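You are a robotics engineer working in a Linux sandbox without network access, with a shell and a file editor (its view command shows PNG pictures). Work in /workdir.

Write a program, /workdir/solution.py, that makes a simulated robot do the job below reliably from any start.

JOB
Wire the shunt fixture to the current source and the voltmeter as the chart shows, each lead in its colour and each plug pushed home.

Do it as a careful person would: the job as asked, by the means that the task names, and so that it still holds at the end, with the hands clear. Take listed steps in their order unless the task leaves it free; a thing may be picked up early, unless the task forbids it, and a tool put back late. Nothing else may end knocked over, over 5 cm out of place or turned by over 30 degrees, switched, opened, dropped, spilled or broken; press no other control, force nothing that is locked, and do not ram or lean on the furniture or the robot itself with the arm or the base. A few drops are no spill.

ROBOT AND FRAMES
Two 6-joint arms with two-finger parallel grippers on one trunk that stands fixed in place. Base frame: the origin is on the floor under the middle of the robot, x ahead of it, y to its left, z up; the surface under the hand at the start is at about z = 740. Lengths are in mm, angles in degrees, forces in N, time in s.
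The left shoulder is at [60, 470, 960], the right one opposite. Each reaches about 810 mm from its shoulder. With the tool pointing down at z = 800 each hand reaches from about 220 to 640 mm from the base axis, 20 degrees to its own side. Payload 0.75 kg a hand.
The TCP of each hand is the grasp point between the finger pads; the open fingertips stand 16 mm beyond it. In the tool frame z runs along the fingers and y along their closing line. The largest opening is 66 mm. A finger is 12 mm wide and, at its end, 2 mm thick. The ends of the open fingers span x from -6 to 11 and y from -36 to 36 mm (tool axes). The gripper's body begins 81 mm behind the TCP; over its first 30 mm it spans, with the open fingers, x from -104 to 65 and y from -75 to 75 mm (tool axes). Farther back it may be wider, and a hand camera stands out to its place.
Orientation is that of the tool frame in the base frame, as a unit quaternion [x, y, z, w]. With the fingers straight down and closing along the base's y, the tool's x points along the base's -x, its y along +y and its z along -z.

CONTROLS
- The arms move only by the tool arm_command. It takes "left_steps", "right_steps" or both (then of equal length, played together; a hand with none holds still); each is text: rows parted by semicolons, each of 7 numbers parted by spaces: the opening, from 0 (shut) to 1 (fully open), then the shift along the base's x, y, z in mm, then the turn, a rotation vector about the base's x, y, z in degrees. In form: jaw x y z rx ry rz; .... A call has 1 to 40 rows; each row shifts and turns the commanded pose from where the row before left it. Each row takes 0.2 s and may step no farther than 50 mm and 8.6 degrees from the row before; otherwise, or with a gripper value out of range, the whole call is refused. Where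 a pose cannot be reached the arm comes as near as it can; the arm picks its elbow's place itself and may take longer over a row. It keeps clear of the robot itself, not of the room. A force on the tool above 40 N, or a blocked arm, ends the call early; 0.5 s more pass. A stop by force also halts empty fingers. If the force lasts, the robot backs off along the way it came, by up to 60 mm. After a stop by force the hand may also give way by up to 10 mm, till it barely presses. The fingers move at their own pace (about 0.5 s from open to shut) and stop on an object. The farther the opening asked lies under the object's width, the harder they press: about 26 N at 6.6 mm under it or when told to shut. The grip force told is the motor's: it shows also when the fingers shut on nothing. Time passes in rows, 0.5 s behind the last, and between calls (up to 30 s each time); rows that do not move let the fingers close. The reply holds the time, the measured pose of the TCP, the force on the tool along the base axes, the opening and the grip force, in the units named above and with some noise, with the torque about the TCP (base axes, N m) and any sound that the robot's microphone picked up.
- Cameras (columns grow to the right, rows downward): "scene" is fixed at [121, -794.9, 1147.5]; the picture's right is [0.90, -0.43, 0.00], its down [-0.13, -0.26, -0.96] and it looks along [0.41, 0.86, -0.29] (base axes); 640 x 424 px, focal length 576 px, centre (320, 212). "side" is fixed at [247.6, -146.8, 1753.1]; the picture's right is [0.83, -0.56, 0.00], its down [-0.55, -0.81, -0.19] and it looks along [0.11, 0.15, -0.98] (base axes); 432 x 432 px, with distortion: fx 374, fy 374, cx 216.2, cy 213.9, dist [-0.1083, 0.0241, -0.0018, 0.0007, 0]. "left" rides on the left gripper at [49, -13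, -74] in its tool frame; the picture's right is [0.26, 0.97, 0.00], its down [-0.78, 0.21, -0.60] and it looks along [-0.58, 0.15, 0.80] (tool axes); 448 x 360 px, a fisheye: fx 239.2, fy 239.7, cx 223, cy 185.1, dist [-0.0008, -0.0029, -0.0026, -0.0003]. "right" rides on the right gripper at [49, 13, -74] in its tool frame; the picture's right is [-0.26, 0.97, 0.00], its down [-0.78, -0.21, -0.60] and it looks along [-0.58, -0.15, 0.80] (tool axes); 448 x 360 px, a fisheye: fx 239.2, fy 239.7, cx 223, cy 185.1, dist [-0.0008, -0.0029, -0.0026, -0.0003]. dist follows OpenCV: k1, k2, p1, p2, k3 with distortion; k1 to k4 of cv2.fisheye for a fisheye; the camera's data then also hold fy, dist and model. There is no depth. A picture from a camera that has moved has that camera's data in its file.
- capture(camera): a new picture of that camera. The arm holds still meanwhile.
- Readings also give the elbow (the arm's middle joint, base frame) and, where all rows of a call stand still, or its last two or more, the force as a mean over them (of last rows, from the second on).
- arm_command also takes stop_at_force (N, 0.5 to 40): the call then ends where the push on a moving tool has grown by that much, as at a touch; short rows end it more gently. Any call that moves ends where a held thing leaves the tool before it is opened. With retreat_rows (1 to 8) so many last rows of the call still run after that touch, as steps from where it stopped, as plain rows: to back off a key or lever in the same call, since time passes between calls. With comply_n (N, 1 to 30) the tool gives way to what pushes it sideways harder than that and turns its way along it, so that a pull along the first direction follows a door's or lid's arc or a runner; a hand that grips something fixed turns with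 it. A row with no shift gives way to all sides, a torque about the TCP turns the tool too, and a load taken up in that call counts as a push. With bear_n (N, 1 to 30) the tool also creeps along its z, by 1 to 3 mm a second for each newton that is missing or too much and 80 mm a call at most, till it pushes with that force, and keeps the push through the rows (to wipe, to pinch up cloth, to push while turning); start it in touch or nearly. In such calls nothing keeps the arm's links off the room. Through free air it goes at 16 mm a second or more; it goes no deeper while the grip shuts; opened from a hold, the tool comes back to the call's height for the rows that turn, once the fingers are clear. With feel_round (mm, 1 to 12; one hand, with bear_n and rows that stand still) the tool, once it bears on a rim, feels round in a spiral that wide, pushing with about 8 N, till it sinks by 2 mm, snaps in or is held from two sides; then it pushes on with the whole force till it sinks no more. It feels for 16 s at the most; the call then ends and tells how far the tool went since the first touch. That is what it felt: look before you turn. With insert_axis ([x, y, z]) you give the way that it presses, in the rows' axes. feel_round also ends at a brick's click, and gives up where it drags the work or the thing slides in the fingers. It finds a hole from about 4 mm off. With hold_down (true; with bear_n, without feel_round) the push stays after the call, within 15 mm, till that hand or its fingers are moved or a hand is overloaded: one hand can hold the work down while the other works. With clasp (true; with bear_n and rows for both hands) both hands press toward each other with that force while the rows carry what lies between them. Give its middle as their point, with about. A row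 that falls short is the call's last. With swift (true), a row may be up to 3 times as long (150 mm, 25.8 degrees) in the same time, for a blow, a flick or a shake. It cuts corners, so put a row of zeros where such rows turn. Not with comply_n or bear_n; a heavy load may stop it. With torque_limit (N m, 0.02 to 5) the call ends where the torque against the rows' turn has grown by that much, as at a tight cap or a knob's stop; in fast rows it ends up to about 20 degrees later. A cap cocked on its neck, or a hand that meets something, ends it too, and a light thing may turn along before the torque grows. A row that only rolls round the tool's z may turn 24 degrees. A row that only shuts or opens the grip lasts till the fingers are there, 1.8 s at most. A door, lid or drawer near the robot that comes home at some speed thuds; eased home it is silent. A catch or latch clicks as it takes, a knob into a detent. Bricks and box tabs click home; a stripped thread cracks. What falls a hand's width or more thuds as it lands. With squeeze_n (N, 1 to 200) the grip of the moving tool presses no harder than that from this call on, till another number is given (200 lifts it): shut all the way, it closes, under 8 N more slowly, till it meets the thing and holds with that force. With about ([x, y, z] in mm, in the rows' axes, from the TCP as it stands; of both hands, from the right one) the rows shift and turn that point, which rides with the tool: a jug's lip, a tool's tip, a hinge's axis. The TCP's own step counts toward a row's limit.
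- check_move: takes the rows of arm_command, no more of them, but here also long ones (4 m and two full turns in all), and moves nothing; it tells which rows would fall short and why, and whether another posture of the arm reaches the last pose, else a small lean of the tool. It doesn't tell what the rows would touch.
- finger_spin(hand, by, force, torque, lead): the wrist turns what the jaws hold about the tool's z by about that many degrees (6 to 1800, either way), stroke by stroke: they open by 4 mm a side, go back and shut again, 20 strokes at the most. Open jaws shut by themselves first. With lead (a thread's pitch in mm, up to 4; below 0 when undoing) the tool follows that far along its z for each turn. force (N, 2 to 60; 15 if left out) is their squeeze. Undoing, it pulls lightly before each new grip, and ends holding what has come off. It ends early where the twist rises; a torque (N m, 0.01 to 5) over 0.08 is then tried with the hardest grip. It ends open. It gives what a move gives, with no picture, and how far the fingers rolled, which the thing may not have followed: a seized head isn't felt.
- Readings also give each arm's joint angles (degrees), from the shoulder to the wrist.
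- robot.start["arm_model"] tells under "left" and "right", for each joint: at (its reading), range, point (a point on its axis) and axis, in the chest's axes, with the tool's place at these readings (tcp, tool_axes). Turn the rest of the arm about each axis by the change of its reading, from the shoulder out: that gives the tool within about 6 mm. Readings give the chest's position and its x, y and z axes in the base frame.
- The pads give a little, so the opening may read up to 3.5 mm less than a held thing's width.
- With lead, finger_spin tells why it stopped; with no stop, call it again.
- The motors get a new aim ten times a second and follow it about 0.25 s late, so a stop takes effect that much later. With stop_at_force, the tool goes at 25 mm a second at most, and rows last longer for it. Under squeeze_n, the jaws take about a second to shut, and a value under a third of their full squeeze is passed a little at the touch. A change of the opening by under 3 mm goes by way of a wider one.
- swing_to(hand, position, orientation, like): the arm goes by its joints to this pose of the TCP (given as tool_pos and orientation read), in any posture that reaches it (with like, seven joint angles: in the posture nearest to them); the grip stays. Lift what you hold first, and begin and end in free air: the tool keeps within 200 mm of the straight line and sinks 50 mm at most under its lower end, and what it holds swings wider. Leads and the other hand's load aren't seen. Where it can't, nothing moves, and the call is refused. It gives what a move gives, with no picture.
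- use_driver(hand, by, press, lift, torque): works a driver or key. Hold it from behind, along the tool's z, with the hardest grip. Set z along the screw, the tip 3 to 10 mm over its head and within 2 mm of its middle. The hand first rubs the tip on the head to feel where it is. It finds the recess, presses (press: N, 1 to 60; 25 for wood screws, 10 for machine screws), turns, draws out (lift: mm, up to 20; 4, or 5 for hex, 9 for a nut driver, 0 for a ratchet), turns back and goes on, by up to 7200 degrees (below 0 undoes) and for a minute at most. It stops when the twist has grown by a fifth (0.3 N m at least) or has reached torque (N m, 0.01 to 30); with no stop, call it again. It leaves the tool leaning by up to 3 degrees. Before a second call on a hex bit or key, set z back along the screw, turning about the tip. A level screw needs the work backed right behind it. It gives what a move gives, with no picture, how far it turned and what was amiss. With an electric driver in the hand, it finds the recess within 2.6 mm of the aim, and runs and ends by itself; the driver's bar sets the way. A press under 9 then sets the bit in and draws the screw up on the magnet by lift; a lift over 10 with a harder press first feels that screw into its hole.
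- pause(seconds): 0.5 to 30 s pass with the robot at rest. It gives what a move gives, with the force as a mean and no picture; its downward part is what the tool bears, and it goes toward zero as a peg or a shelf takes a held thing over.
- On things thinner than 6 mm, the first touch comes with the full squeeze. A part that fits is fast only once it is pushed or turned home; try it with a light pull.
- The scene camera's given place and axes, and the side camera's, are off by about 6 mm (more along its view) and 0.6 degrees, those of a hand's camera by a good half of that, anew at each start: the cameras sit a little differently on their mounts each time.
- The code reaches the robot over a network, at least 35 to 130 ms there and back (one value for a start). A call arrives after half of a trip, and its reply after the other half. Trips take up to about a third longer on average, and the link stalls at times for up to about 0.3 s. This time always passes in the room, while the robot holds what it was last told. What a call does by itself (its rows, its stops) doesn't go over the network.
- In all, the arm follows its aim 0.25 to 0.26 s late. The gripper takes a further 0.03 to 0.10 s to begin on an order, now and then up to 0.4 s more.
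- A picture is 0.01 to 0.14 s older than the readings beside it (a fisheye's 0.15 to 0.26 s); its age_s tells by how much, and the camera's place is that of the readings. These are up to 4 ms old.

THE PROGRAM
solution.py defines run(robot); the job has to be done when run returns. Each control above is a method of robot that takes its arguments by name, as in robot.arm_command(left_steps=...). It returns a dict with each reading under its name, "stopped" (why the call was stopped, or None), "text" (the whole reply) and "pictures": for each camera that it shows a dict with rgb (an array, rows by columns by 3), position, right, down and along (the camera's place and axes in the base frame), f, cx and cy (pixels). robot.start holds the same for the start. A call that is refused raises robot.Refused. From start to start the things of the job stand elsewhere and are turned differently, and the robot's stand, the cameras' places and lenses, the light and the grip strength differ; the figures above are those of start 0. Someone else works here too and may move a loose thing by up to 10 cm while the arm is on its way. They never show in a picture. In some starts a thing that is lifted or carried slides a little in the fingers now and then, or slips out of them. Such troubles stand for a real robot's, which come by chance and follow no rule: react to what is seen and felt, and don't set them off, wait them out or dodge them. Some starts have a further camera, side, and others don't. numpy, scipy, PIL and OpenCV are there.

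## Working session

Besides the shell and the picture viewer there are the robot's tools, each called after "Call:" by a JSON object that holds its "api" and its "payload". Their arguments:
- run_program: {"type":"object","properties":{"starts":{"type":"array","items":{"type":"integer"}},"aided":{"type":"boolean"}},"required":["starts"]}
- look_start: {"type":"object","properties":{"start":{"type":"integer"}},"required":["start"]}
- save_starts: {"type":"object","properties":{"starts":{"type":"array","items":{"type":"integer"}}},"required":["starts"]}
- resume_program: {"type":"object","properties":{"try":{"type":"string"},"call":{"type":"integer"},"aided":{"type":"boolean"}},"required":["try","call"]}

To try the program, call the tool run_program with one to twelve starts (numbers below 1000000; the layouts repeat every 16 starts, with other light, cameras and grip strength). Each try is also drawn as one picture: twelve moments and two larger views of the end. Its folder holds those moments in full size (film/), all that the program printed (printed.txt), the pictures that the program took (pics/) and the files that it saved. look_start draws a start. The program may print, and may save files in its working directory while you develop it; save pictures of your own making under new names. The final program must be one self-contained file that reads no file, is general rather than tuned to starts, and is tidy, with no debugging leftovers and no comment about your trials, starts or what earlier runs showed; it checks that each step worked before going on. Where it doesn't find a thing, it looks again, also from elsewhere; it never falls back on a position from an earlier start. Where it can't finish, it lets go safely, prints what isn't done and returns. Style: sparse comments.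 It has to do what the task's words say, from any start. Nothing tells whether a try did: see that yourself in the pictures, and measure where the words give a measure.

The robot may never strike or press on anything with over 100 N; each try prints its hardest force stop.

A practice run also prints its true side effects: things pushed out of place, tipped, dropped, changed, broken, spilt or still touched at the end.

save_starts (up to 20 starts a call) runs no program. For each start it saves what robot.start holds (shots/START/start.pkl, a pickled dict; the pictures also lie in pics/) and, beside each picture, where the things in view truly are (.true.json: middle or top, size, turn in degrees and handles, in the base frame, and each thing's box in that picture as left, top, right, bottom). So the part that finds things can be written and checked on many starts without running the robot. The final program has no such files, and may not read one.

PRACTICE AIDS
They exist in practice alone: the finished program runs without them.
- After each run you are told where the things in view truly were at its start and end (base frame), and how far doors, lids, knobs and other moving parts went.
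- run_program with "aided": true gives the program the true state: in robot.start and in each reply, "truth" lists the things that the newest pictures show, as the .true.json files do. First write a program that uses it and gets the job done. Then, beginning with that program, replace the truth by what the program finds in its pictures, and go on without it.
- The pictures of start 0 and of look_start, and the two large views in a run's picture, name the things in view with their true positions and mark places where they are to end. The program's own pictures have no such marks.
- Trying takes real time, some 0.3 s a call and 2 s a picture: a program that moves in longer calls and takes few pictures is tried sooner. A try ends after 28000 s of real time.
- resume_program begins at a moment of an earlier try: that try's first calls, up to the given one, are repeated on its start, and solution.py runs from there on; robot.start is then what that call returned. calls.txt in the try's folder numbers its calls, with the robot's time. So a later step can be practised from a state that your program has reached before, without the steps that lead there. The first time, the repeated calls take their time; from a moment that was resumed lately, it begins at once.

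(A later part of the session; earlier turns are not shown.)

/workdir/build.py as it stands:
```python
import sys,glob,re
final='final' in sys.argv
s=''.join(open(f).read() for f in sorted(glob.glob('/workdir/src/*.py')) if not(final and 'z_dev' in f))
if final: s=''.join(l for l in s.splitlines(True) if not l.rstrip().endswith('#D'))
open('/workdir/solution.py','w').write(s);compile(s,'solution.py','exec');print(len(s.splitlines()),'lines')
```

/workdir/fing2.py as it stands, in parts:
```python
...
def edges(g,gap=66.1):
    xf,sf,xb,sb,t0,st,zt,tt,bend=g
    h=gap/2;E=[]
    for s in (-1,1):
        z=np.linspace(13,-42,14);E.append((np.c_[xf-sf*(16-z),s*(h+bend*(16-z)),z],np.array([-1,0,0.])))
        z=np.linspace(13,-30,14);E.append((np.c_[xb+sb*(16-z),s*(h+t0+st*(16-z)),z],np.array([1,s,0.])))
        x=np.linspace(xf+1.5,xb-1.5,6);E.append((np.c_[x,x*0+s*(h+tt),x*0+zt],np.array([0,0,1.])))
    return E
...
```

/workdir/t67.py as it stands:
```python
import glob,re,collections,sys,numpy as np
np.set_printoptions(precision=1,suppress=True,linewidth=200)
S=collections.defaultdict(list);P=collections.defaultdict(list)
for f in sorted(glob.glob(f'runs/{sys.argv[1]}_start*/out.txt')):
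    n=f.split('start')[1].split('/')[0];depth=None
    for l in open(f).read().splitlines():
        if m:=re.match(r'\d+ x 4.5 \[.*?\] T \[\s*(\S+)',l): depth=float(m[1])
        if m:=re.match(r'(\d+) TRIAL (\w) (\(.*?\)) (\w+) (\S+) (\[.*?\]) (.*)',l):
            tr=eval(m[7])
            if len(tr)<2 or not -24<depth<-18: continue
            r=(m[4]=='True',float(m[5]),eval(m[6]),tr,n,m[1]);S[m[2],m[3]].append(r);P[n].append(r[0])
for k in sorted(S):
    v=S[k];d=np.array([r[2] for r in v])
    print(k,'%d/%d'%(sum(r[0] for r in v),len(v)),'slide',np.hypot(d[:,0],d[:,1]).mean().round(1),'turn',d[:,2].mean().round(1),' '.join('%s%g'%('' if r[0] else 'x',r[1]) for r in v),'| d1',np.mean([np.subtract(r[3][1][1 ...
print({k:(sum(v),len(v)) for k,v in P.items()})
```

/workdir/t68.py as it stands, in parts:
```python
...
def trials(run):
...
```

Call:
{"api": "run_program", "payload": {"starts": [3042,8,3,3021,18,3013,9,3000,15], "aided": true}}

```text
start 3042: the program ran to its end; ended at 621 s after 400 calls; force stops 0; side effects: sw yellow lead a is still touched; picture: runs/028_start3042/film.png
truly, at the start (base frame, mm): red patch lead middle [286.0, -66.0, 743.0]; red banana plug middle [403.0, -57.0, 746.0], turned -97.0 degrees; red banana plug middle [397.0, -104.0, 746.0], turned -97.0 degrees; black patch lead middle [318.0, 150.0, 743.0]; black banana plug middle [422.0, 210.0, 746.0], turned -67.0 degrees; black banana plug middle [432.0, 165.0, 746.0], turned -70.0 degrees; yellow patch lead middle [269.0, -153.0, 743.0]; yellow banana plug middle [385.0, -170.0, 746.0], turned -110.0 degrees; yellow banana plug middle [368.0, -215.0, 746.0], turned -110.0 degrees; blue patch lead middle [300.0, 63.0, 745.0]; blue banana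 plug middle [421.0, 71.0, 746.0], turned 97.0 degrees; blue banana plug middle [403.0, 43.0, 747.0], turned 70.0 degrees; current source middle [553.0, 145.0, 787.0], turned -90.0 degrees; brass thumb nut middle [365.0, 287.0, 750.0], turned -90.0 degrees; shunt fixture middle [553.0, -10.0, 797.0], turned -90.0 degrees; brass thumb nut middle [420.0, 287.0, 750.0], turned -90.0 degrees
truly, at the end (base frame, mm): red patch lead middle [272.0, -57.0, 743.0]; red banana plug middle [390.0, -56.0, 746.0], turned -97.0 degrees; red banana plug middle [378.0, -111.0, 746.0], turned -106.0 degrees; black patch lead middle [318.0, 150.0, 743.0]; black banana plug middle [422.0, 210.0, 746.0], turned -67.0 degrees; black banana plug middle [432.0, 165.0, 746.0], turned -70.0 degrees; yellow patch lead middle [347.0, -109.0, 754.0]; yellow banana plug middle [458.0, -102.0, 774.0], turned -94.0 degrees; yellow banana plug middle [443.0, -47.0, 746.0], turned -58.0 degrees; blue patch lead middle [300.0, 63.0, 745.0]; blue banana plug middle [421.0, 71.0, 746.0], turned 97.0 degrees; blue banana plug middle [403.0, 43.0, 747.0], turned 70.0 degrees; shunt fixture middle [553.0, -10.0, 797.0], turned -90.0 degrees; bench voltmeter middle [569.0, -178.0, 787.0], turned -98.0 degrees; brass thumb nut middle [365.0, 287.0, 750.0], turned -90.0 degrees; steel pillar middle [380.0, 340.0, 752.0], turned -90.0 degrees
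rror('end')
RuntimeError: end

start 8: the program ran to its end; ended at 690 s after 460 calls; force stops 0; side effects: sw yellow lead a is still touched; picture: runs/028_start8/film.png
truly, at the start (base frame, mm): red patch lead middle [298.0, -66.0, 743.0]; red banana plug middle [410.0, -30.0, 746.0], turned -83.0 degrees; red banana plug middle [416.0, -77.0, 746.0], turned -84.0 degrees; black patch lead middle [294.0, 213.0, 743.0]; black banana plug middle [410.0, 172.0, 746.0], turned -114.0 degrees; black banana plug middle [377.0, 142.0, 746.0], turned -118.0 degrees; yellow patch lead middle [303.0, -143.0, 743.0]; yellow banana plug middle [421.0, -148.0, 746.0], turned -106.0 degrees; yellow banana plug middle [407.0, -194.0, 746.0], turned -106.0 degrees; blue patch lead middle [328.0, 95.0, 743.0]; blue banana plug middle [443.0, 76.0, 746.0], turned -110.0 degrees; blue banana plug middle [428.0, 30.0, 746.0], turned -113.0 degrees; brass thumb nut middle [365.0, 287.0, 750.0], turned -90.0 degrees; brass thumb nut middle [420.0, 287.0, 750.0], turned -90.0 degrees; current source middle [553.0, 145.0, 787.0], turned -90.0 degrees; steel pillar middle [380.0, 340.0, 752.0], turned -90.0 degrees
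truly, at the end (base frame, mm): red patch lead middle [297.0, -60.0, 743.0]; red banana plug middle [410.0, -30.0, 746.0], turned -84.0 degrees; red banana plug middle [413.0, -76.0, 746.0], turned -88.0 degrees; black patch lead middle [294.0, 213.0, 743.0]; black banana plug middle [410.0, 172.0, 746.0], turned -114.0 degrees; black banana plug middle [377.0, 142.0, 746.0], turned -118.0 degrees; yellow patch lead middle [395.0, -98.0, 754.0]; yellow banana plug middle [503.0, -113.0, 776.0], turned -102.0 degrees; yellow banana plug middle [478.0, -21.0, 748.0], turned -41.0 degrees; blue patch lead middle [328.0, 95.0, 743.0]; blue banana plug middle [443.0, 76.0, 746.0], turned -110.0 degrees; blue banana plug middle [428.0, 30.0, 746.0], turned -113.0 degrees; bench voltmeter middle [584.0, -174.0, 787.0], turned -104.0 degrees; shunt fixture middle [553.0, -10.0, 797.0], turned -90.0 degrees; brass thumb nut middle [365.0, 287.0, 750.0], turned -90.0 degrees; steel pillar middle [380.0, 340.0, 752.0], turned -90.0 degrees
rror('end')
RuntimeError: end

start 3: the program ran to its end; ended at 710 s after 443 calls; force stops 1, the hardest at 40 N; side effects: sw yellow lead a is still touched; picture: runs/028_start3/film.png
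truly, at the start (base frame, mm): red patch lead middle [294.0, -80.0, 743.0]; red banana plug middle [402.0, -34.0, 746.0], turned -79.0 degrees; red banana plug middle [412.0, -81.0, 746.0], turned -79.0 degrees; black patch lead middle [284.0, 187.0, 743.0]; black banana plug middle [401.0, 181.0, 746.0], turned -105.0 degrees; black banana plug middle [389.0, 134.0, 746.0], turned -105.0 degrees; yellow patch lead middle [328.0, -200.0, 743.0]; yellow banana plug middle [445.0, -184.0, 746.0], turned -94.0 degrees; yellow banana plug middle [441.0, -232.0, 746.0], turned -94.0 degrees; blue patch lead middle [290.0, 80.0, 743.0]; blue banana plug middle [406.0, 60.0, 746.0], turned -112.0 degrees; blue banana plug middle [388.0, 15.0, 746.0], turned -112.0 degrees; brass thumb nut middle [365.0, 287.0, 750.0], turned -90.0 degrees; brass thumb nut middle [420.0, 287.0, 750.0], turned -90.0 degrees; bench voltmeter middle [553.0, -165.0, 787.0], turned -90.0 degrees; steel pillar middle [380.0, 340.0, 752.0], turned -90.0 degrees
truly, at the end (base frame, mm): red patch lead middle [281.0, -61.0, 743.0]; red banana plug middle [400.0, -34.0, 746.0], turned -84.0 degrees; red banana plug middle [390.0, -80.0, 746.0], turned -86.0 degrees; black patch lead middle [284.0, 187.0, 743.0]; black banana plug middle [401.0, 181.0, 746.0], turned -105.0 degrees; black banana plug middle [389.0, 134.0, 746.0], turned -105.0 degrees; yellow patch lead middle [370.0, -115.0, 752.0]; yellow banana plug middle [479.0, -109.0, 773.0], turned -93.0 degrees; yellow banana plug middle [449.0, -32.0, 748.0], turned -40.0 degrees; blue patch lead middle [290.0, 80.0, 743.0]; blue banana plug middle [406.0, 60.0, 746.0], turned -112.0 degrees; blue banana plug middle [388.0, 15.0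, 746.0], turned -112.0 degrees; shunt fixture middle [551.0, -8.0, 797.0], turned -93.0 degrees; bench voltmeter middle [588.0, -177.0, 787.0], turned -96.0 degrees; brass thumb nut middle [365.0, 287.0, 750.0], turned -90.0 degrees; steel pillar middle [380.0, 340.0, 752.0], turned -90.0 degrees
rror('end')
RuntimeError: end

start 3021: the program ran to its end; ended at 741 s after 479 calls; force stops 0; side effects: sw yellow lead a is still touched; picture: runs/028_start3021/film.png
truly, at the start (base frame, mm): red patch lead middle [290.0, -36.0, 743.0]; red banana plug middle [408.0, -29.0, 746.0], turned -98.0 degrees; red banana plug middle [401.0, -77.0, 746.0], turned -98.0 degrees; black patch lead middle [267.0, 152.0, 743.0]; black banana plug middle [379.0, 188.0, 746.0], turned -84.0 degrees; black banana plug middle [384.0, 140.0, 746.0], turned -84.0 degrees; yellow patch lead middle [288.0, -137.0, 743.0]; yellow banana plug middle [401.0, -169.0, 746.0], turned -118.0 degrees; yellow banana plug middle [378.0, -211.0, 746.0], turned -118.0 degrees; blue patch lead middle [263.0, 54.0, 743.0]; blue banana plug middle [381.0, 56.0, 746.0], turned -101.0 degrees; blue banana plug middle [372.0, 9.0, 746.0], turned -101.0 degrees; brass thumb nut middle [365.0, 287.0, 750.0], turned -90.0 degrees; bench voltmeter middle [565.0, -167.0, 787.0], turned -91.0 degrees; brass thumb nut middle [420.0, 287.0, 750.0], turned -90.0 degrees; shunt fixture middle [553.0, -10.0, 797.0], turned -90.0 degrees
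truly, at the end (base frame, mm): red patch lead middle [287.0, -33.0, 743.0]; red banana plug middle [407.0, -27.0, 746.0], turned -95.0 degrees; red banana plug middle [396.0, -70.0, 746.0], turned -95.0 degrees; black patch lead middle [267.0, 152.0, 743.0]; black banana plug middle [379.0, 188.0, 746.0], turned -84.0 degrees; black banana plug middle [384.0, 140.0, 746.0], turned -84.0 degrees; yellow patch lead middle [370.0, -130.0, 758.0]; yellow banana plug middle [482.0, -114.0, 777.0], turned -92.0 degrees; yellow banana plug middle [435.0, -41.0, 747.0], turned -33.0 degrees; blue patch lead middle [263.0, 54.0, 743.0]; blue banana plug middle [381.0, 56.0, 746.0], turned -101.0 degrees; blue banana plug middle [372.0, 9.0, 746.0], turned -101.0 degrees; shunt fixture middle [552.0, -9.0, 797.0], turned -91.0 degrees; bench voltmeter middle [595.0, -183.0, 787.0], turned -93.0 degrees; brass thumb nut middle [365.0, 287.0, 750.0], turned -90.0 degrees; steel pillar middle [380.0, 340.0, 752.0], turned -90.0 degrees
rror('end')
RuntimeError: end

start 18: the program ran to its end; ended at 638 s after 406 calls; force stops 0; side effects: sw yellow lead b is still touched; picture: runs/028_start18/film.png
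truly, at the start (base frame, mm): red patch lead middle [286.0, -66.0, 743.0]; red banana plug middle [403.0, -57.0, 746.0], turned -97.0 degrees; red banana plug middle [397.0, -104.0, 746.0], turned -97.0 degrees; black patch lead middle [318.0, 150.0, 743.0]; black banana plug middle [422.0, 210.0, 746.0], turned -67.0 degrees; black banana plug middle [432.0, 165.0, 746.0], turned -70.0 degrees; yellow patch lead middle [269.0, -153.0, 743.0]; yellow banana plug middle [385.0, -170.0, 746.0], turned -110.0 degrees; yellow banana plug middle [368.0, -215.0, 746.0], turned -110.0 degrees; blue patch lead middle [300.0, 63.0, 745.0]; blue banana plug middle [421.0, 71.0, 746.0], turned 97.0 degrees; blue banana plug middle [403.0, 43.0, 747.0], turned 70.0 degrees; brass thumb nut middle [365.0, 287.0, 750.0], turned -90.0 degrees; brass thumb nut middle [420.0, 287.0, 750.0], turned -90.0 degrees; current source middle [553.0, 145.0, 787.0], turned -90.0 degrees; brass thumb nut middle [475.0, 287.0, 750.0], turned -90.0 degrees
truly, at the end (base frame, mm): red patch lead middle [288.0, -62.0, 743.0]; red banana plug middle [403.0, -57.0, 746.0], turned -97.0 degrees; red banana plug middle [401.0, -96.0, 746.0], turned -99.0 degrees; black patch lead middle [318.0, 150.0, 743.0]; black banana plug middle [422.0, 210.0, 746.0], turned -67.0 degrees; black banana plug middle [432.0, 165.0, 746.0], turned -70.0 degrees; yellow patch lead middle [344.0, -107.0, 748.0]; yellow banana plug middle [463.0, -119.0, 746.0], turned -101.0 degrees; yellow banana plug middle [448.0, -98.0, 773.0], turned -94.0 degrees; blue patch lead middle [300.0, 63.0, 745.0]; blue banana plug middle [421.0, 71.0, 746.0], turned 97.0 degrees; blue banana plug middle [403.0, 43.0, 747.0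], turned 70.0 degrees; bench voltmeter middle [560.0, -171.0, 787.0], turned -98.0 degrees; shunt fixture middle [553.0, -10.0, 797.0], turned -90.0 degrees; brass thumb nut middle [365.0, 287.0, 750.0], turned -90.0 degrees; steel pillar middle [380.0, 340.0, 752.0], turned -90.0 degrees
rror('end')
RuntimeError: end

start 3013: the program ran to its end; ended at 778 s after 458 calls; force stops 0; side effects: none; picture: runs/028_start3013/film.png
truly, at the start (base frame, mm): red patch lead middle [273.0, -87.0, 743.0]; red banana plug middle [375.0, -29.0, 746.0], turned -72.0 degrees; red banana plug middle [390.0, -74.0, 746.0], turned -72.0 degrees; black patch lead middle [316.0, 132.0, 743.0]; black banana plug middle [428.0, 169.0, 746.0], turned -83.0 degrees; black banana plug middle [433.0, 121.0, 746.0], turned -83.0 degrees; yellow patch lead middle [278.0, -164.0, 743.0]; yellow banana plug middle [391.0, -132.0, 746.0], turned -86.0 degrees; yellow banana plug middle [394.0, -180.0, 746.0], turned -86.0 degrees; blue patch lead middle [331.0, 21.0, 743.0]; blue banana plug middle [439.0, 70.0, 746.0], turned -78.0 degrees; blue banana plug middle [449.0, 23.0, 746.0], turned -78.0 degrees; brass thumb nut middle [365.0, 287.0, 750.0], turned -90.0 degrees; bench voltmeter middle [553.0, -165.0, 787.0], turned -90.0 degrees; current source middle [548.0, 148.0, 787.0], turned -88.0 degrees; brass thumb nut middle [420.0, 287.0, 750.0], turned -90.0 degrees
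truly, at the end (base frame, mm): red patch lead middle [278.0, -90.0, 743.0]; red banana plug middle [372.0, -22.0, 746.0], turned -66.0 degrees; red banana plug middle [385.0, -45.0, 746.0], turned -56.0 degrees; black patch lead middle [316.0, 132.0, 743.0]; black banana plug middle [428.0, 169.0, 746.0], turned -83.0 degrees; black banana plug middle [433.0, 121.0, 746.0], turned -83.0 degrees; yellow patch lead middle [414.0, -58.0, 752.0]; yellow banana plug middle [541.0, -109.0, 773.0], turned -114.0 degrees; yellow banana plug middle [473.0, -54.0, 749.0], turned -50.0 degrees; blue patch lead middle [325.0, 41.0, 743.0]; blue banana plug middle [439.0, 70.0, 746.0], turned -83.0 degrees; blue banana plug middle [442.0, 28.0, 746.0], turned -90.0 degrees; shunt fixture middle [551.0, -8.0, 797.0], turned -93.0 degrees; bench voltmeter middle [600.0, -173.0, 787.0], turned -111.0 degrees; brass thumb nut middle [365.0, 287.0, 750.0], turned -90.0 degrees; steel pillar middle [380.0, 340.0, 752.0], turned -90.0 degrees
^^^^^^^^^^^
RuntimeError: cut

start 9: the program ran to its end; ended at 587 s after 396 calls; force stops 0; side effects: sw yellow lead a is still touched; picture: runs/028_start9/film.png
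truly, at the start (base frame, mm): red patch lead middle [288.0, -112.0, 743.0]; red banana plug middle [396.0, -65.0, 746.0], turned -79.0 degrees; red banana plug middle [406.0, -113.0, 746.0], turned -79.0 degrees; black patch lead middle [250.0, 174.0, 743.0]; black banana plug middle [366.0, 155.0, 746.0], turned -111.0 degrees; black banana plug middle [349.0, 110.0, 746.0], turned -111.0 degrees; yellow patch lead middle [312.0, -228.0, 743.0]; yellow banana plug middle [418.0, -177.0, 746.0], turned -76.0 degrees; yellow banana plug middle [429.0, -224.0, 746.0], turned -76.0 degrees; blue patch lead middle [319.0, 63.0, 743.0]; blue banana plug middle [435.0, 86.0, 746.0], turned -91.0 degrees; blue banana plug middle [434.0, 38.0, 746.0], turned -91.0 degrees; bench voltmeter middle [553.0, -165.0, 787.0], turned -90.0 degrees; brass thumb nut middle [365.0, 287.0, 750.0], turned -90.0 degrees; brass thumb nut middle [420.0, 287.0, 750.0], turned -90.0 degrees; current source middle [553.0, 145.0, 787.0], turned -90.0 degrees
truly, at the end (base frame, mm): red patch lead middle [284.0, -104.0, 743.0]; red banana plug middle [394.0, -65.0, 746.0], turned -81.0 degrees; red banana plug middle [402.0, -108.0, 746.0], turned -85.0 degrees; black patch lead middle [250.0, 174.0, 743.0]; black banana plug middle [366.0, 155.0, 746.0], turned -111.0 degrees; black banana plug middle [349.0, 110.0, 746.0], turned -111.0 degrees; yellow patch lead middle [348.0, -87.0, 753.0]; yellow banana plug middle [457.0, -83.0, 774.0], turned -95.0 degrees; yellow banana plug middle [446.0, -32.0, 748.0], turned -60.0 degrees; blue patch lead middle [319.0, 63.0, 743.0]; blue banana plug middle [435.0, 86.0, 746.0], turned -91.0 degrees; blue banana plug middle [434.0, 38.0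, 746.0], turned -91.0 degrees; shunt fixture middle [553.0, -10.0, 797.0], turned -90.0 degrees; bench voltmeter middle [575.0, -168.0, 787.0], turned -98.0 degrees; brass thumb nut middle [365.0, 287.0, 750.0], turned -90.0 degrees; steel pillar middle [380.0, 340.0, 752.0], turned -90.0 degrees
rror('end')
RuntimeError: end

start 3000: the program ran to its end; ended at 632 s after 445 calls; force stops 0; side effects: sw yellow lead a is still touched; picture: runs/028_start3000/film.png
truly, at the start (base frame, mm): red patch lead middle [298.0, -66.0, 743.0]; red banana plug middle [410.0, -30.0, 746.0], turned -83.0 degrees; red banana plug middle [416.0, -77.0, 746.0], turned -84.0 degrees; black patch lead middle [294.0, 213.0, 743.0]; black banana plug middle [410.0, 172.0, 746.0], turned -114.0 degrees; black banana plug middle [377.0, 142.0, 746.0], turned -118.0 degrees; yellow patch lead middle [303.0, -143.0, 743.0]; yellow banana plug middle [421.0, -148.0, 746.0], turned -106.0 degrees; yellow banana plug middle [407.0, -194.0, 746.0], turned -106.0 degrees; blue patch lead middle [328.0, 95.0, 743.0]; blue banana plug middle [443.0, 76.0, 746.0], turned -110.0 degrees; blue banana plug middle [428.0, 30.0, 746.0], turned -113.0 degrees; brass thumb nut middle [365.0, 287.0, 750.0], turned -90.0 degrees; current source middle [553.0, 145.0, 787.0], turned -90.0 degrees; brass thumb nut middle [420.0, 287.0, 750.0], turned -90.0 degrees; brass thumb nut middle [475.0, 287.0, 750.0], turned -90.0 degrees
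truly, at the end (base frame, mm): red patch lead middle [297.0, -59.0, 743.0]; red banana plug middle [410.0, -30.0, 746.0], turned -84.0 degrees; red banana plug middle [414.0, -65.0, 746.0], turned -83.0 degrees; black patch lead middle [294.0, 213.0, 743.0]; black banana plug middle [410.0, 172.0, 746.0], turned -114.0 degrees; black banana plug middle [377.0, 142.0, 746.0], turned -118.0 degrees; yellow patch lead middle [365.0, -132.0, 754.0]; yellow banana plug middle [477.0, -134.0, 777.0], turned -91.0 degrees; yellow banana plug middle [454.0, -64.0, 748.0], turned -48.0 degrees; blue patch lead middle [328.0, 95.0, 743.0]; blue banana plug middle [443.0, 76.0, 746.0], turned -110.0 degrees; blue banana plug middle [428.0, 30.0, 746.0], turned -113.0 degrees; bench voltmeter middle [571.0, -177.0, 787.0], turned -91.0 degrees; shunt fixture middle [553.0, -10.0, 797.0], turned -90.0 degrees; brass thumb nut middle [365.0, 287.0, 750.0], turned -90.0 degrees; steel pillar middle [380.0, 340.0, 752.0], turned -90.0 degrees
rror('end')
RuntimeError: end

start 15: the program ran to its end; ended at 711 s after 464 calls; force stops 0; side effects: sw yellow lead a is still touched; picture: runs/028_start15/film.png
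truly, at the start (base frame, mm): red patch lead middle [329.0, -58.0, 743.0]; red banana plug middle [440.0, -18.0, 746.0], turned -82.0 degrees; red banana plug middle [447.0, -65.0, 746.0], turned -82.0 degrees; black patch lead middle [327.0, 240.0, 743.0]; black banana plug middle [444.0, 227.0, 746.0], turned -108.0 degrees; black banana plug middle [429.0, 181.0, 746.0], turned -108.0 degrees; yellow patch lead middle [290.0, -160.0, 743.0]; yellow banana plug middle [408.0, -165.0, 746.0], turned -104.0 degrees; yellow banana plug middle [396.0, -211.0, 746.0], turned -104.0 degrees; blue patch lead middle [270.0, 62.0, 743.0]; blue banana plug middle [386.0, 81.0, 746.0], turned -93.0 degrees; blue banana plug middle [384.0, 33.0, 746.0], turned -93.0 degrees; brass thumb nut middle [365.0, 287.0, 750.0], turned -90.0 degrees; brass thumb nut middle [420.0, 287.0, 750.0], turned -90.0 degrees; current source middle [553.0, 145.0, 787.0], turned -90.0 degrees; steel pillar middle [380.0, 340.0, 752.0], turned -90.0 degrees
truly, at the end (base frame, mm): red patch lead middle [309.0, -27.0, 743.0]; red banana plug middle [433.0, -19.0, 746.0], turned -93.0 degrees; red banana plug middle [413.0, -52.0, 746.0], turned -87.0 degrees; black patch lead middle [327.0, 240.0, 743.0]; black banana plug middle [444.0, 227.0, 746.0], turned -108.0 degrees; black banana plug middle [429.0, 181.0, 746.0], turned -108.0 degrees; yellow patch lead middle [416.0, -112.0, 752.0]; yellow banana plug middle [528.0, -121.0, 775.0], turned -104.0 degrees; yellow banana plug middle [479.0, -20.0, 747.0], turned -33.0 degrees; blue patch lead middle [270.0, 62.0, 743.0]; blue banana plug middle [386.0, 81.0, 746.0], turned -93.0 degrees; blue banana plug middle [384.0, 33.0,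 746.0], turned -93.0 degrees; bench voltmeter middle [608.0, -183.0, 787.0], turned -105.0 degrees; shunt fixture middle [551.0, -8.0, 797.0], turned -93.0 degrees; brass thumb nut middle [365.0, 287.0, 750.0], turned -90.0 degrees; steel pillar middle [380.0, 340.0, 752.0], turned -90.0 degrees
rror('end')
RuntimeError: end
```

```bash
cd /workdir && python3 build.py && python3 t67.py 028; python3 - <<'E'
from t68 import *
R=trials('028')
for r in R:
    if r['mode'] in'cde' and not r['snap']: print(r['n'],r['k'],r['mode'],r['bias'],r['X'][-1,0],r['d'],'T0',r['X'][0,7:9],'T1',r['X'][-1,4:9],'K',r['X'][-1,1:4],r['held'][[0,2,4]],r['roll'])
for m in 'abcdefg':
    print(m,['%d/%d'%(sum(v),len(v)) for lo,hi in((0,1),(1,30)) for v in [[r['snap'] for r in R if r['mode']==m and lo<=abs(r['roll'])<hi]]],'slide when snapped',np.mean([np.hypot(*r['d'][:2]) for r in R if r['mode']==m and r['snap']]).round(1))
R+=trials('027')
for nm,f,edges in(('pitch',lambda r:r['held'][4],(-20,-6,-2,2,6,20)),('tilt0',lambda r:r['X'][0,8],(-9,-1.5,-.5,.5,9)),('yaw0',lambda r:r['X'][0,7],(-9,-1.5,-.5,.5,9)),('x',lambda r:r['held'][0],(-9,2,4,6,19)),('z',lambda r:r['held'][2],(-19,-13,-12,-11,0))):
    print(nm,['%g:%d/%d'%(lo,sum(v),len(v)) for lo,hi in zip(edges,edges[1:]) for v in [[r['snap'] for r in R if lo<=f(r)<hi]]])
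E
grep -B3 'stopped' runs/028_start3/out.txt | cut -c1-150 | head
```

```text
1707 lines
('a', '(0, 0)') 5/17 slide 3.6 turn -2.1 x14 x14 9.5 9.5 9.5 x14 9.5 9.5 x14 x14 x14 x14 x14 x14 x14 x14 x14 | d1 [ 2.5  0.5 -0. ]
('a', '(2, 1)') 0/8 slide 5.7 turn -4.5 x14 x12.5 x14 x12.5 x14 x14 x14 x12.5 | d1 [3.5 1.6 0.3]
('b', '(0, 0)') 11/17 slide 1.6 turn -0.8 x14 11 11 14 9.5 9.5 9.5 9.5 x14 x14 11 x14 11 x14 x14 9.5 9.5 | d1 [ 2.1  0.2 -0.3]
('b', '(2, 1)') 4/8 slide 2.5 turn -1.6 9.5 x12.5 x14 9.5 x14 11 x14 9.5 | d1 [ 2.4  0.3 -0.4]
('c', '(0, 0)') 10/17 slide 2.5 turn -0.5 x14 x14 12.5 9.5 x14 9.5 11 x14 x14 12.5 x14 9.5 x14 14 9.5 9.5 9.5 | d1 [ 2.2  0.1 -0.6]
('c', '(2, 1)') 8/9 slide 0.9 turn -0.6 12.5 9.5 9.5 9.5 x14 11 9.5 11 9.5 | d1 [ 2.1  0.1 -0.4]
('d', '(0, 0)') 7/18 slide 1.0 turn -0.3 x14 x14 14 x14 14 x14 14 x14 x14 x14 x14 x14 11 9.5 11 x14 9.5 x14 | d1 [ 1.8 -0.1 -0.9]
('d', '(2, 1)') 5/8 slide 1.5 turn -1.0 x14 x14 14 14 x14 9.5 14 9.5 | d1 [ 1.7  0.1 -1. ]
('e', '(0, 0)') 10/17 slide 1.4 turn -0.1 x13 x13 x13 11.5 11.5 x13 10 11.5 10 x13 x13 x13 10 11.5 13 10 10 | d1 [ 4.  -0.1 -1.1]
('e', '(2, 1)') 4/7 slide 1.5 turn -0.4 10 10 11.5 x13 x13 x13 10 | d1 [ 5.   0.4 -0.5]
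('f', '(0, 0)') 7/17 slide 1.4 turn -0.4 18 x18 x18 x18 15 x18 x18 18 15 x18 x18 x18 18 15 x18 15 x18 | d1 [ 3.2 -0.1  0.8]
('f', '(2, 1)') 1/9 slide 1.9 turn -1.3 x18 x18 x18 x18 15 x18 x18 x18 x18 | d1 [3.6 0.5 1. ]
('g', '(0, 0)') 6/18 slide 4.9 turn -0.1 x24 x24 24 x24 x24 24 x24 x24 21 x24 x24 x24 x24 x24 21 x21 24 24 | d1 [ 5.  -0.8  0.9]
('g', '(2, 1)') 0/8 slide 6.2 turn -2.9 x24 x24 x24 x24 x24 x24 x24 x24 | d1 [7.1 1.2 2.7]
{'15': (5, 21), '18': (11, 21), '3': (11, 21), '3000': (12, 20), '3013': (4, 16), '3021': (3, 20), '3042': (11, 19), '8': (7, 19), '9': (14, 21)}
15 2 d (0, 0) 14.0 [0. 0. 0.] T0 [0. 0.] T1 [-18.   -0.8  -3.1   1.    6. ] K [11.7 -0.9 -4. ] [  4.4 -11.2   3.7] 0.0
15 4 e (0, 0) 13.0 [0. 0. 0.] T0 [0. 1.] T1 [-18.   -0.8  -3.1   2.    6. ] K [12.2 -0.  -4.1] [  3.3 -10.    6.8] 10.0
15 8 c (0, 0) 14.0 [ 7. -1. -1.] T0 [0. 2.] T1 [-17.8  -1.   -1.1   3.    3. ] K [17.9 -1.1 -0.4] [ 0.5 -8.6  9.9] 4.0
15 14 d (0, 0) 14.0 [0. 0. 0.] T0 [ 1. -1.] T1 [-16.2  -1.   -1.1   2.    2. ] K [14.  -0.1 -1.6] [  3.9 -12.1   4.8] 20.0
15 19 c (0, 0) 14.0 [ 6. -4.  0.] T0 [1. 0.] T1 [-16.4  -0.1  -0.1   1.    0. ] K [18.6 -3.4  0.1] [  2.4 -11.1  10.8] 10.0
15 20 e (0, 0) 13.0 [ 5.  0. -1.] T0 [0. 1.] T1 [-26.   -2.5  -3.1   5.    5. ] K [ 8.7  0.4 -3.2] [  2.3 -10.9  14. ] 6.0
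15 21 d (2, 1) 14.0 [ 3.  0. -2.] T0 [0. 2.] T1 [-16.9  -1.4  -1.1   3.    1. ] K [16.1  0.8 -0.6] [  3.3 -11.4  -0.3] 16.0
18 5 d (0, 0) 14.0 [0. 0. 0.] T0 [1. 2.] T1 [-17.8   0.   -3.1   3.    7. ] K [11.7  0.5 -4.8] [ 5.  -9.5  7.4] 0.0
18 10 d (2, 1) 14.0 [ 1.  0. -1.] T0 [0. 2.] T1 [-18.3  -0.5  -3.1   3.    7. ] K [12.3  1.6 -4.3] [ 4.4 -8.9 12.4] 0.0
18 16 e (0, 0) 13.0 [ 1. -1.  0.] T0 [0. 0.] T1 [-17.7  -1.8  -0.1   3.    0. ] K [12.6 -1.7 -0.4] [  6.1 -10.7   7.9] 12.0
3 12 c (0, 0) 14.0 [ 3. -1. -2.] T0 [1. 1.] T1 [-16.2  -1.2  -1.1   4.    2. ] K [17.   0.4 -0.1] [  1.4 -10.9   6.1] 8.0
3 17 e (0, 0) 13.0 [ 6. -3.  0.] T0 [1. 1.] T1 [-16.1  -0.4  -0.1   1.    0. ] K [18.7 -1.2  1.2] [  3.5 -10.2  11.1] 8.0
3 18 d (0, 0) 14.0 [ 3.  0. -1.] T0 [1. 1.] T1 [-18.   -1.6  -2.1   3.    5. ] K [13.4  0.9 -2.2] [  3.2 -10.2  12.1] 0.0
3000 7 e (2, 1) 13.0 [ 4.  0. -1.] T0 [0. 2.] T1 [-15.7  -0.2   0.9   0.   -1. ] K [17.3  1.2  2. ] [ 2.6 -9.2 12.5] 0.0
3000 9 d (0, 0) 14.0 [ 4. -1. -1.] T0 [-1. -1.] T1 [-18.    0.   -1.1   2.    1. ] K [15.6 -0.7 -1.1] [  3.3 -10.2  13.4] 0.0
3013 3 c (0, 0) 14.0 [0. 0. 0.] T0 [0. 1.] T1 [-16.    0.   -2.1   2.    4. ] K [13.5 -1.3 -2.7] [ 4.2 -9.7  6.1] 0.0
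3013 6 d (0, 0) 14.0 [0. 0. 0.] T0 [0. 2.] T1 [-18.7  -0.3  -3.1   2.    7. ] K [11.5 -0.7 -4.4] [ 3.8 -9.2 11.5] 0.0
3013 10 d (0, 0) 14.0 [ 4. -1. -1.] T0 [0. 1.] T1 [-18.1  -0.6  -1.1   2.    3. ] K [16.7 -0.5 -1.4] [ 2.3 -9.5 11.4] 10.0
3013 12 e (0, 0) 13.0 [ 1. -1.  0.] T0 [-5. -5.] T1 [-17.4  -1.1   0.9   1.   -1. ] K [17.4 -3.1 -2.1] [ 0.3 -6.9  6.5] 20.0
3013 15 c (0, 0) 14.0 [ 6. -3. -2.] T0 [-1.  3.] T1 [-16.8  -1.4  -1.1   3.    2. ] K [18.5 -1.2 -0.3] [  2.2 -15.6  -1.6] 26.0
3013 17 c (2, 1) 14.0 [ 4. -1. -3.] T0 [-1.  1.] T1 [-17.9  -1.7  -0.1   4.    0. ] K [17.2  0.4  0.8] [  1.6 -15.6   6.4] 24.0
3021 7 d (0, 0) 14.0 [ 2. -1.  0.] T0 [-2. -1.] T1 [-18.    1.   -1.1   0.    3. ] K [13.7  1.5 -2.7] [  5.  -12.9   9.5] 12.0
3021 8 e (0, 0) 13.0 [ 3.  0. -1.] T0 [-2. -2.] T1 [-19.4  -0.6   0.9   1.   -2. ] K [14.   1.6  0.1] [  4.2 -12.5  13.7] 8.0
3021 11 d (0, 0) 14.0 [ 1.  0. -1.] T0 [ 0. -1.] T1 [-17.8  -1.   -1.1   2.    3. ] K [13.4  0.8 -2. ] [  2.6 -12.5   4.7] 12.0
3021 15 d (2, 1) 14.0 [ 3.  0. -2.] T0 [-7. -1.] T1 [-19.7   1.6  -1.1  -4.    3. ] K [13.7  2.5 -2.4] [  2.1 -13.4   3.6] 8.0
3021 19 c (0, 0) 14.0 [ 4. -2. -2.] T0 [-7. -1.] T1 [-18.9   0.9  -1.1  -3.    3. ] K [16.   1.3 -1.8] [ -1.4 -13.7   6.4] 10.0
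3021 20 e (0, 0) 13.0 [ 1. -1.  0.] T0 [-8. -1.] T1 [-20.    2.9  -0.1  -5.   -1. ] K [9.  0.2 0.7] [ -2.8 -13.2   9.3] 12.0
3042 11 c (0, 0) 14.0 [11. -5. -1.] T0 [-1. -1.] T1 [-17.2  -1.3   0.9   2.   -1. ] K [24.3 -3.  -0.1] [  4.8 -11.7  14.4] 0.0
3042 12 e (2, 1) 13.0 [ 4. -2. -2.] T0 [1. 0.] T1 [-17.7  -1.8   0.9   4.   -2. ] K [19.2 -0.4 -0.6] [  5.  -13.8  -0.5] 6.0
8 3 d (0, 0) 14.0 [ 1.  0. -1.] T0 [0. 0.] T1 [-17.7  -0.4  -2.1   1.    4. ] K [13.   0.6 -2.6] [  4.4 -10.4   5.9] 0.0
8 7 e (2, 1) 13.0 [1. 0. 0.] T0 [-1.  0.] T1 [-17.    0.   -0.1   0.    0. ] K [13.3  0.7  0.1] [  3.2 -10.   10.2] 4.0
9 11 d (0, 0) 14.0 [1. 1. 0.] T0 [ 0. -1.] T1 [-15.    0.   -0.1   0.    0. ] K [14.9 -0.4 -1.4] [  4.4 -10.4  12.1] 0.0
a ['5/12', '0/13'] slide when snapped 0.2
b ['9/10', '6/15'] slide when snapped 0.4
c ['8/10', '10/16'] slide when snapped 0.4
d ['8/16', '4/10'] slide when snapped 0.5
e ['11/12', '3/12'] slide when snapped 0.4
f ['7/13', '1/13'] slide when snapped 0.2
g ['4/14', '2/12'] slide when snapped 2.8
pitch ['-20:6/20', '-6:18/34', '-2:37/94', '2:51/89', '6:46/140']
tilt0 ['-9:14/37', '-1.5:53/114', '-0.5:47/113', '0.5:44/113']
yaw0 ['-9:3/29', '-1.5:13/42', '-0.5:113/233', '0.5:29/73']
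x ['-9:21/70', '2:49/126', '4:77/148', '6:11/33']
z ['-19:16/59', '-13:38/85', '-12:57/116', '-11:47/117']
247 x -7 [12.04 -0.05 -0.14] T [-16.6  -0.1  -0.1] yaw 1 tilt 91 box [578.0, -173.0] snap
248 x -9 [11.34 -0.39 -0.17] T [-17.6  -0.2  -0.1] yaw 0 tilt 91 box [578.0, -173.0] snap
249 heard pop
249 SETBACK the right arm was stopped: stopped in row 5 (right hand): the force on the tool passed its limit at 40 N (the readings are from after the 
```

```bash
cd /workdir && wc -l src/*.py && grep -n "^def \|^class \|^[A-Z_]* = " src/e_job.py
```

```text
  169 src/a_base.py
  172 src/b_panel.py
  282 src/c_plug.py
  173 src/d_arm.py
  828 src/e_job.py
   83 src/z_dev.py
 1707 total
1:LEAN = tool_axes(18)
2:GRASP = np.array([4., 0, -11.8, 0, 0])
3:HAND = np.vstack(finger_solids(26, 1) + finger_solids(26, -1)
5:FINGERTIPS = np.vstack([lattice(np.linspace(-1.2 - .36 * d, 8.4 + .2 * d, 4), np.linspace(-1, 1, 9) * (13.4 + .42 * d),
12:TIGHT_ROLLS = (26, (14, 6, 2)), (26, (8, 4, -2))
13:STANCES = (4, 0), (8, 0), (4, 20), (21, 0), (35, 0), (50, 0), (65, 0), (4, 40), (35, 40), (65, 40)
15:PUSH = ((4, 1), (8, 4.5), (12, 7.5), (14, 9.5), (14, 11), (14, 12.5), (14, 14), (14, 16))
18:def hand_pose(centre, yaw, roll, held):
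24:def table_grasp(roll, across=0., opening=22., pitch=0.):
30:def behind(plug, distance):
34:def skewed(place, angle):
39:def cable_between(a, b):
50:class Bench:
825:def run(robot):
```

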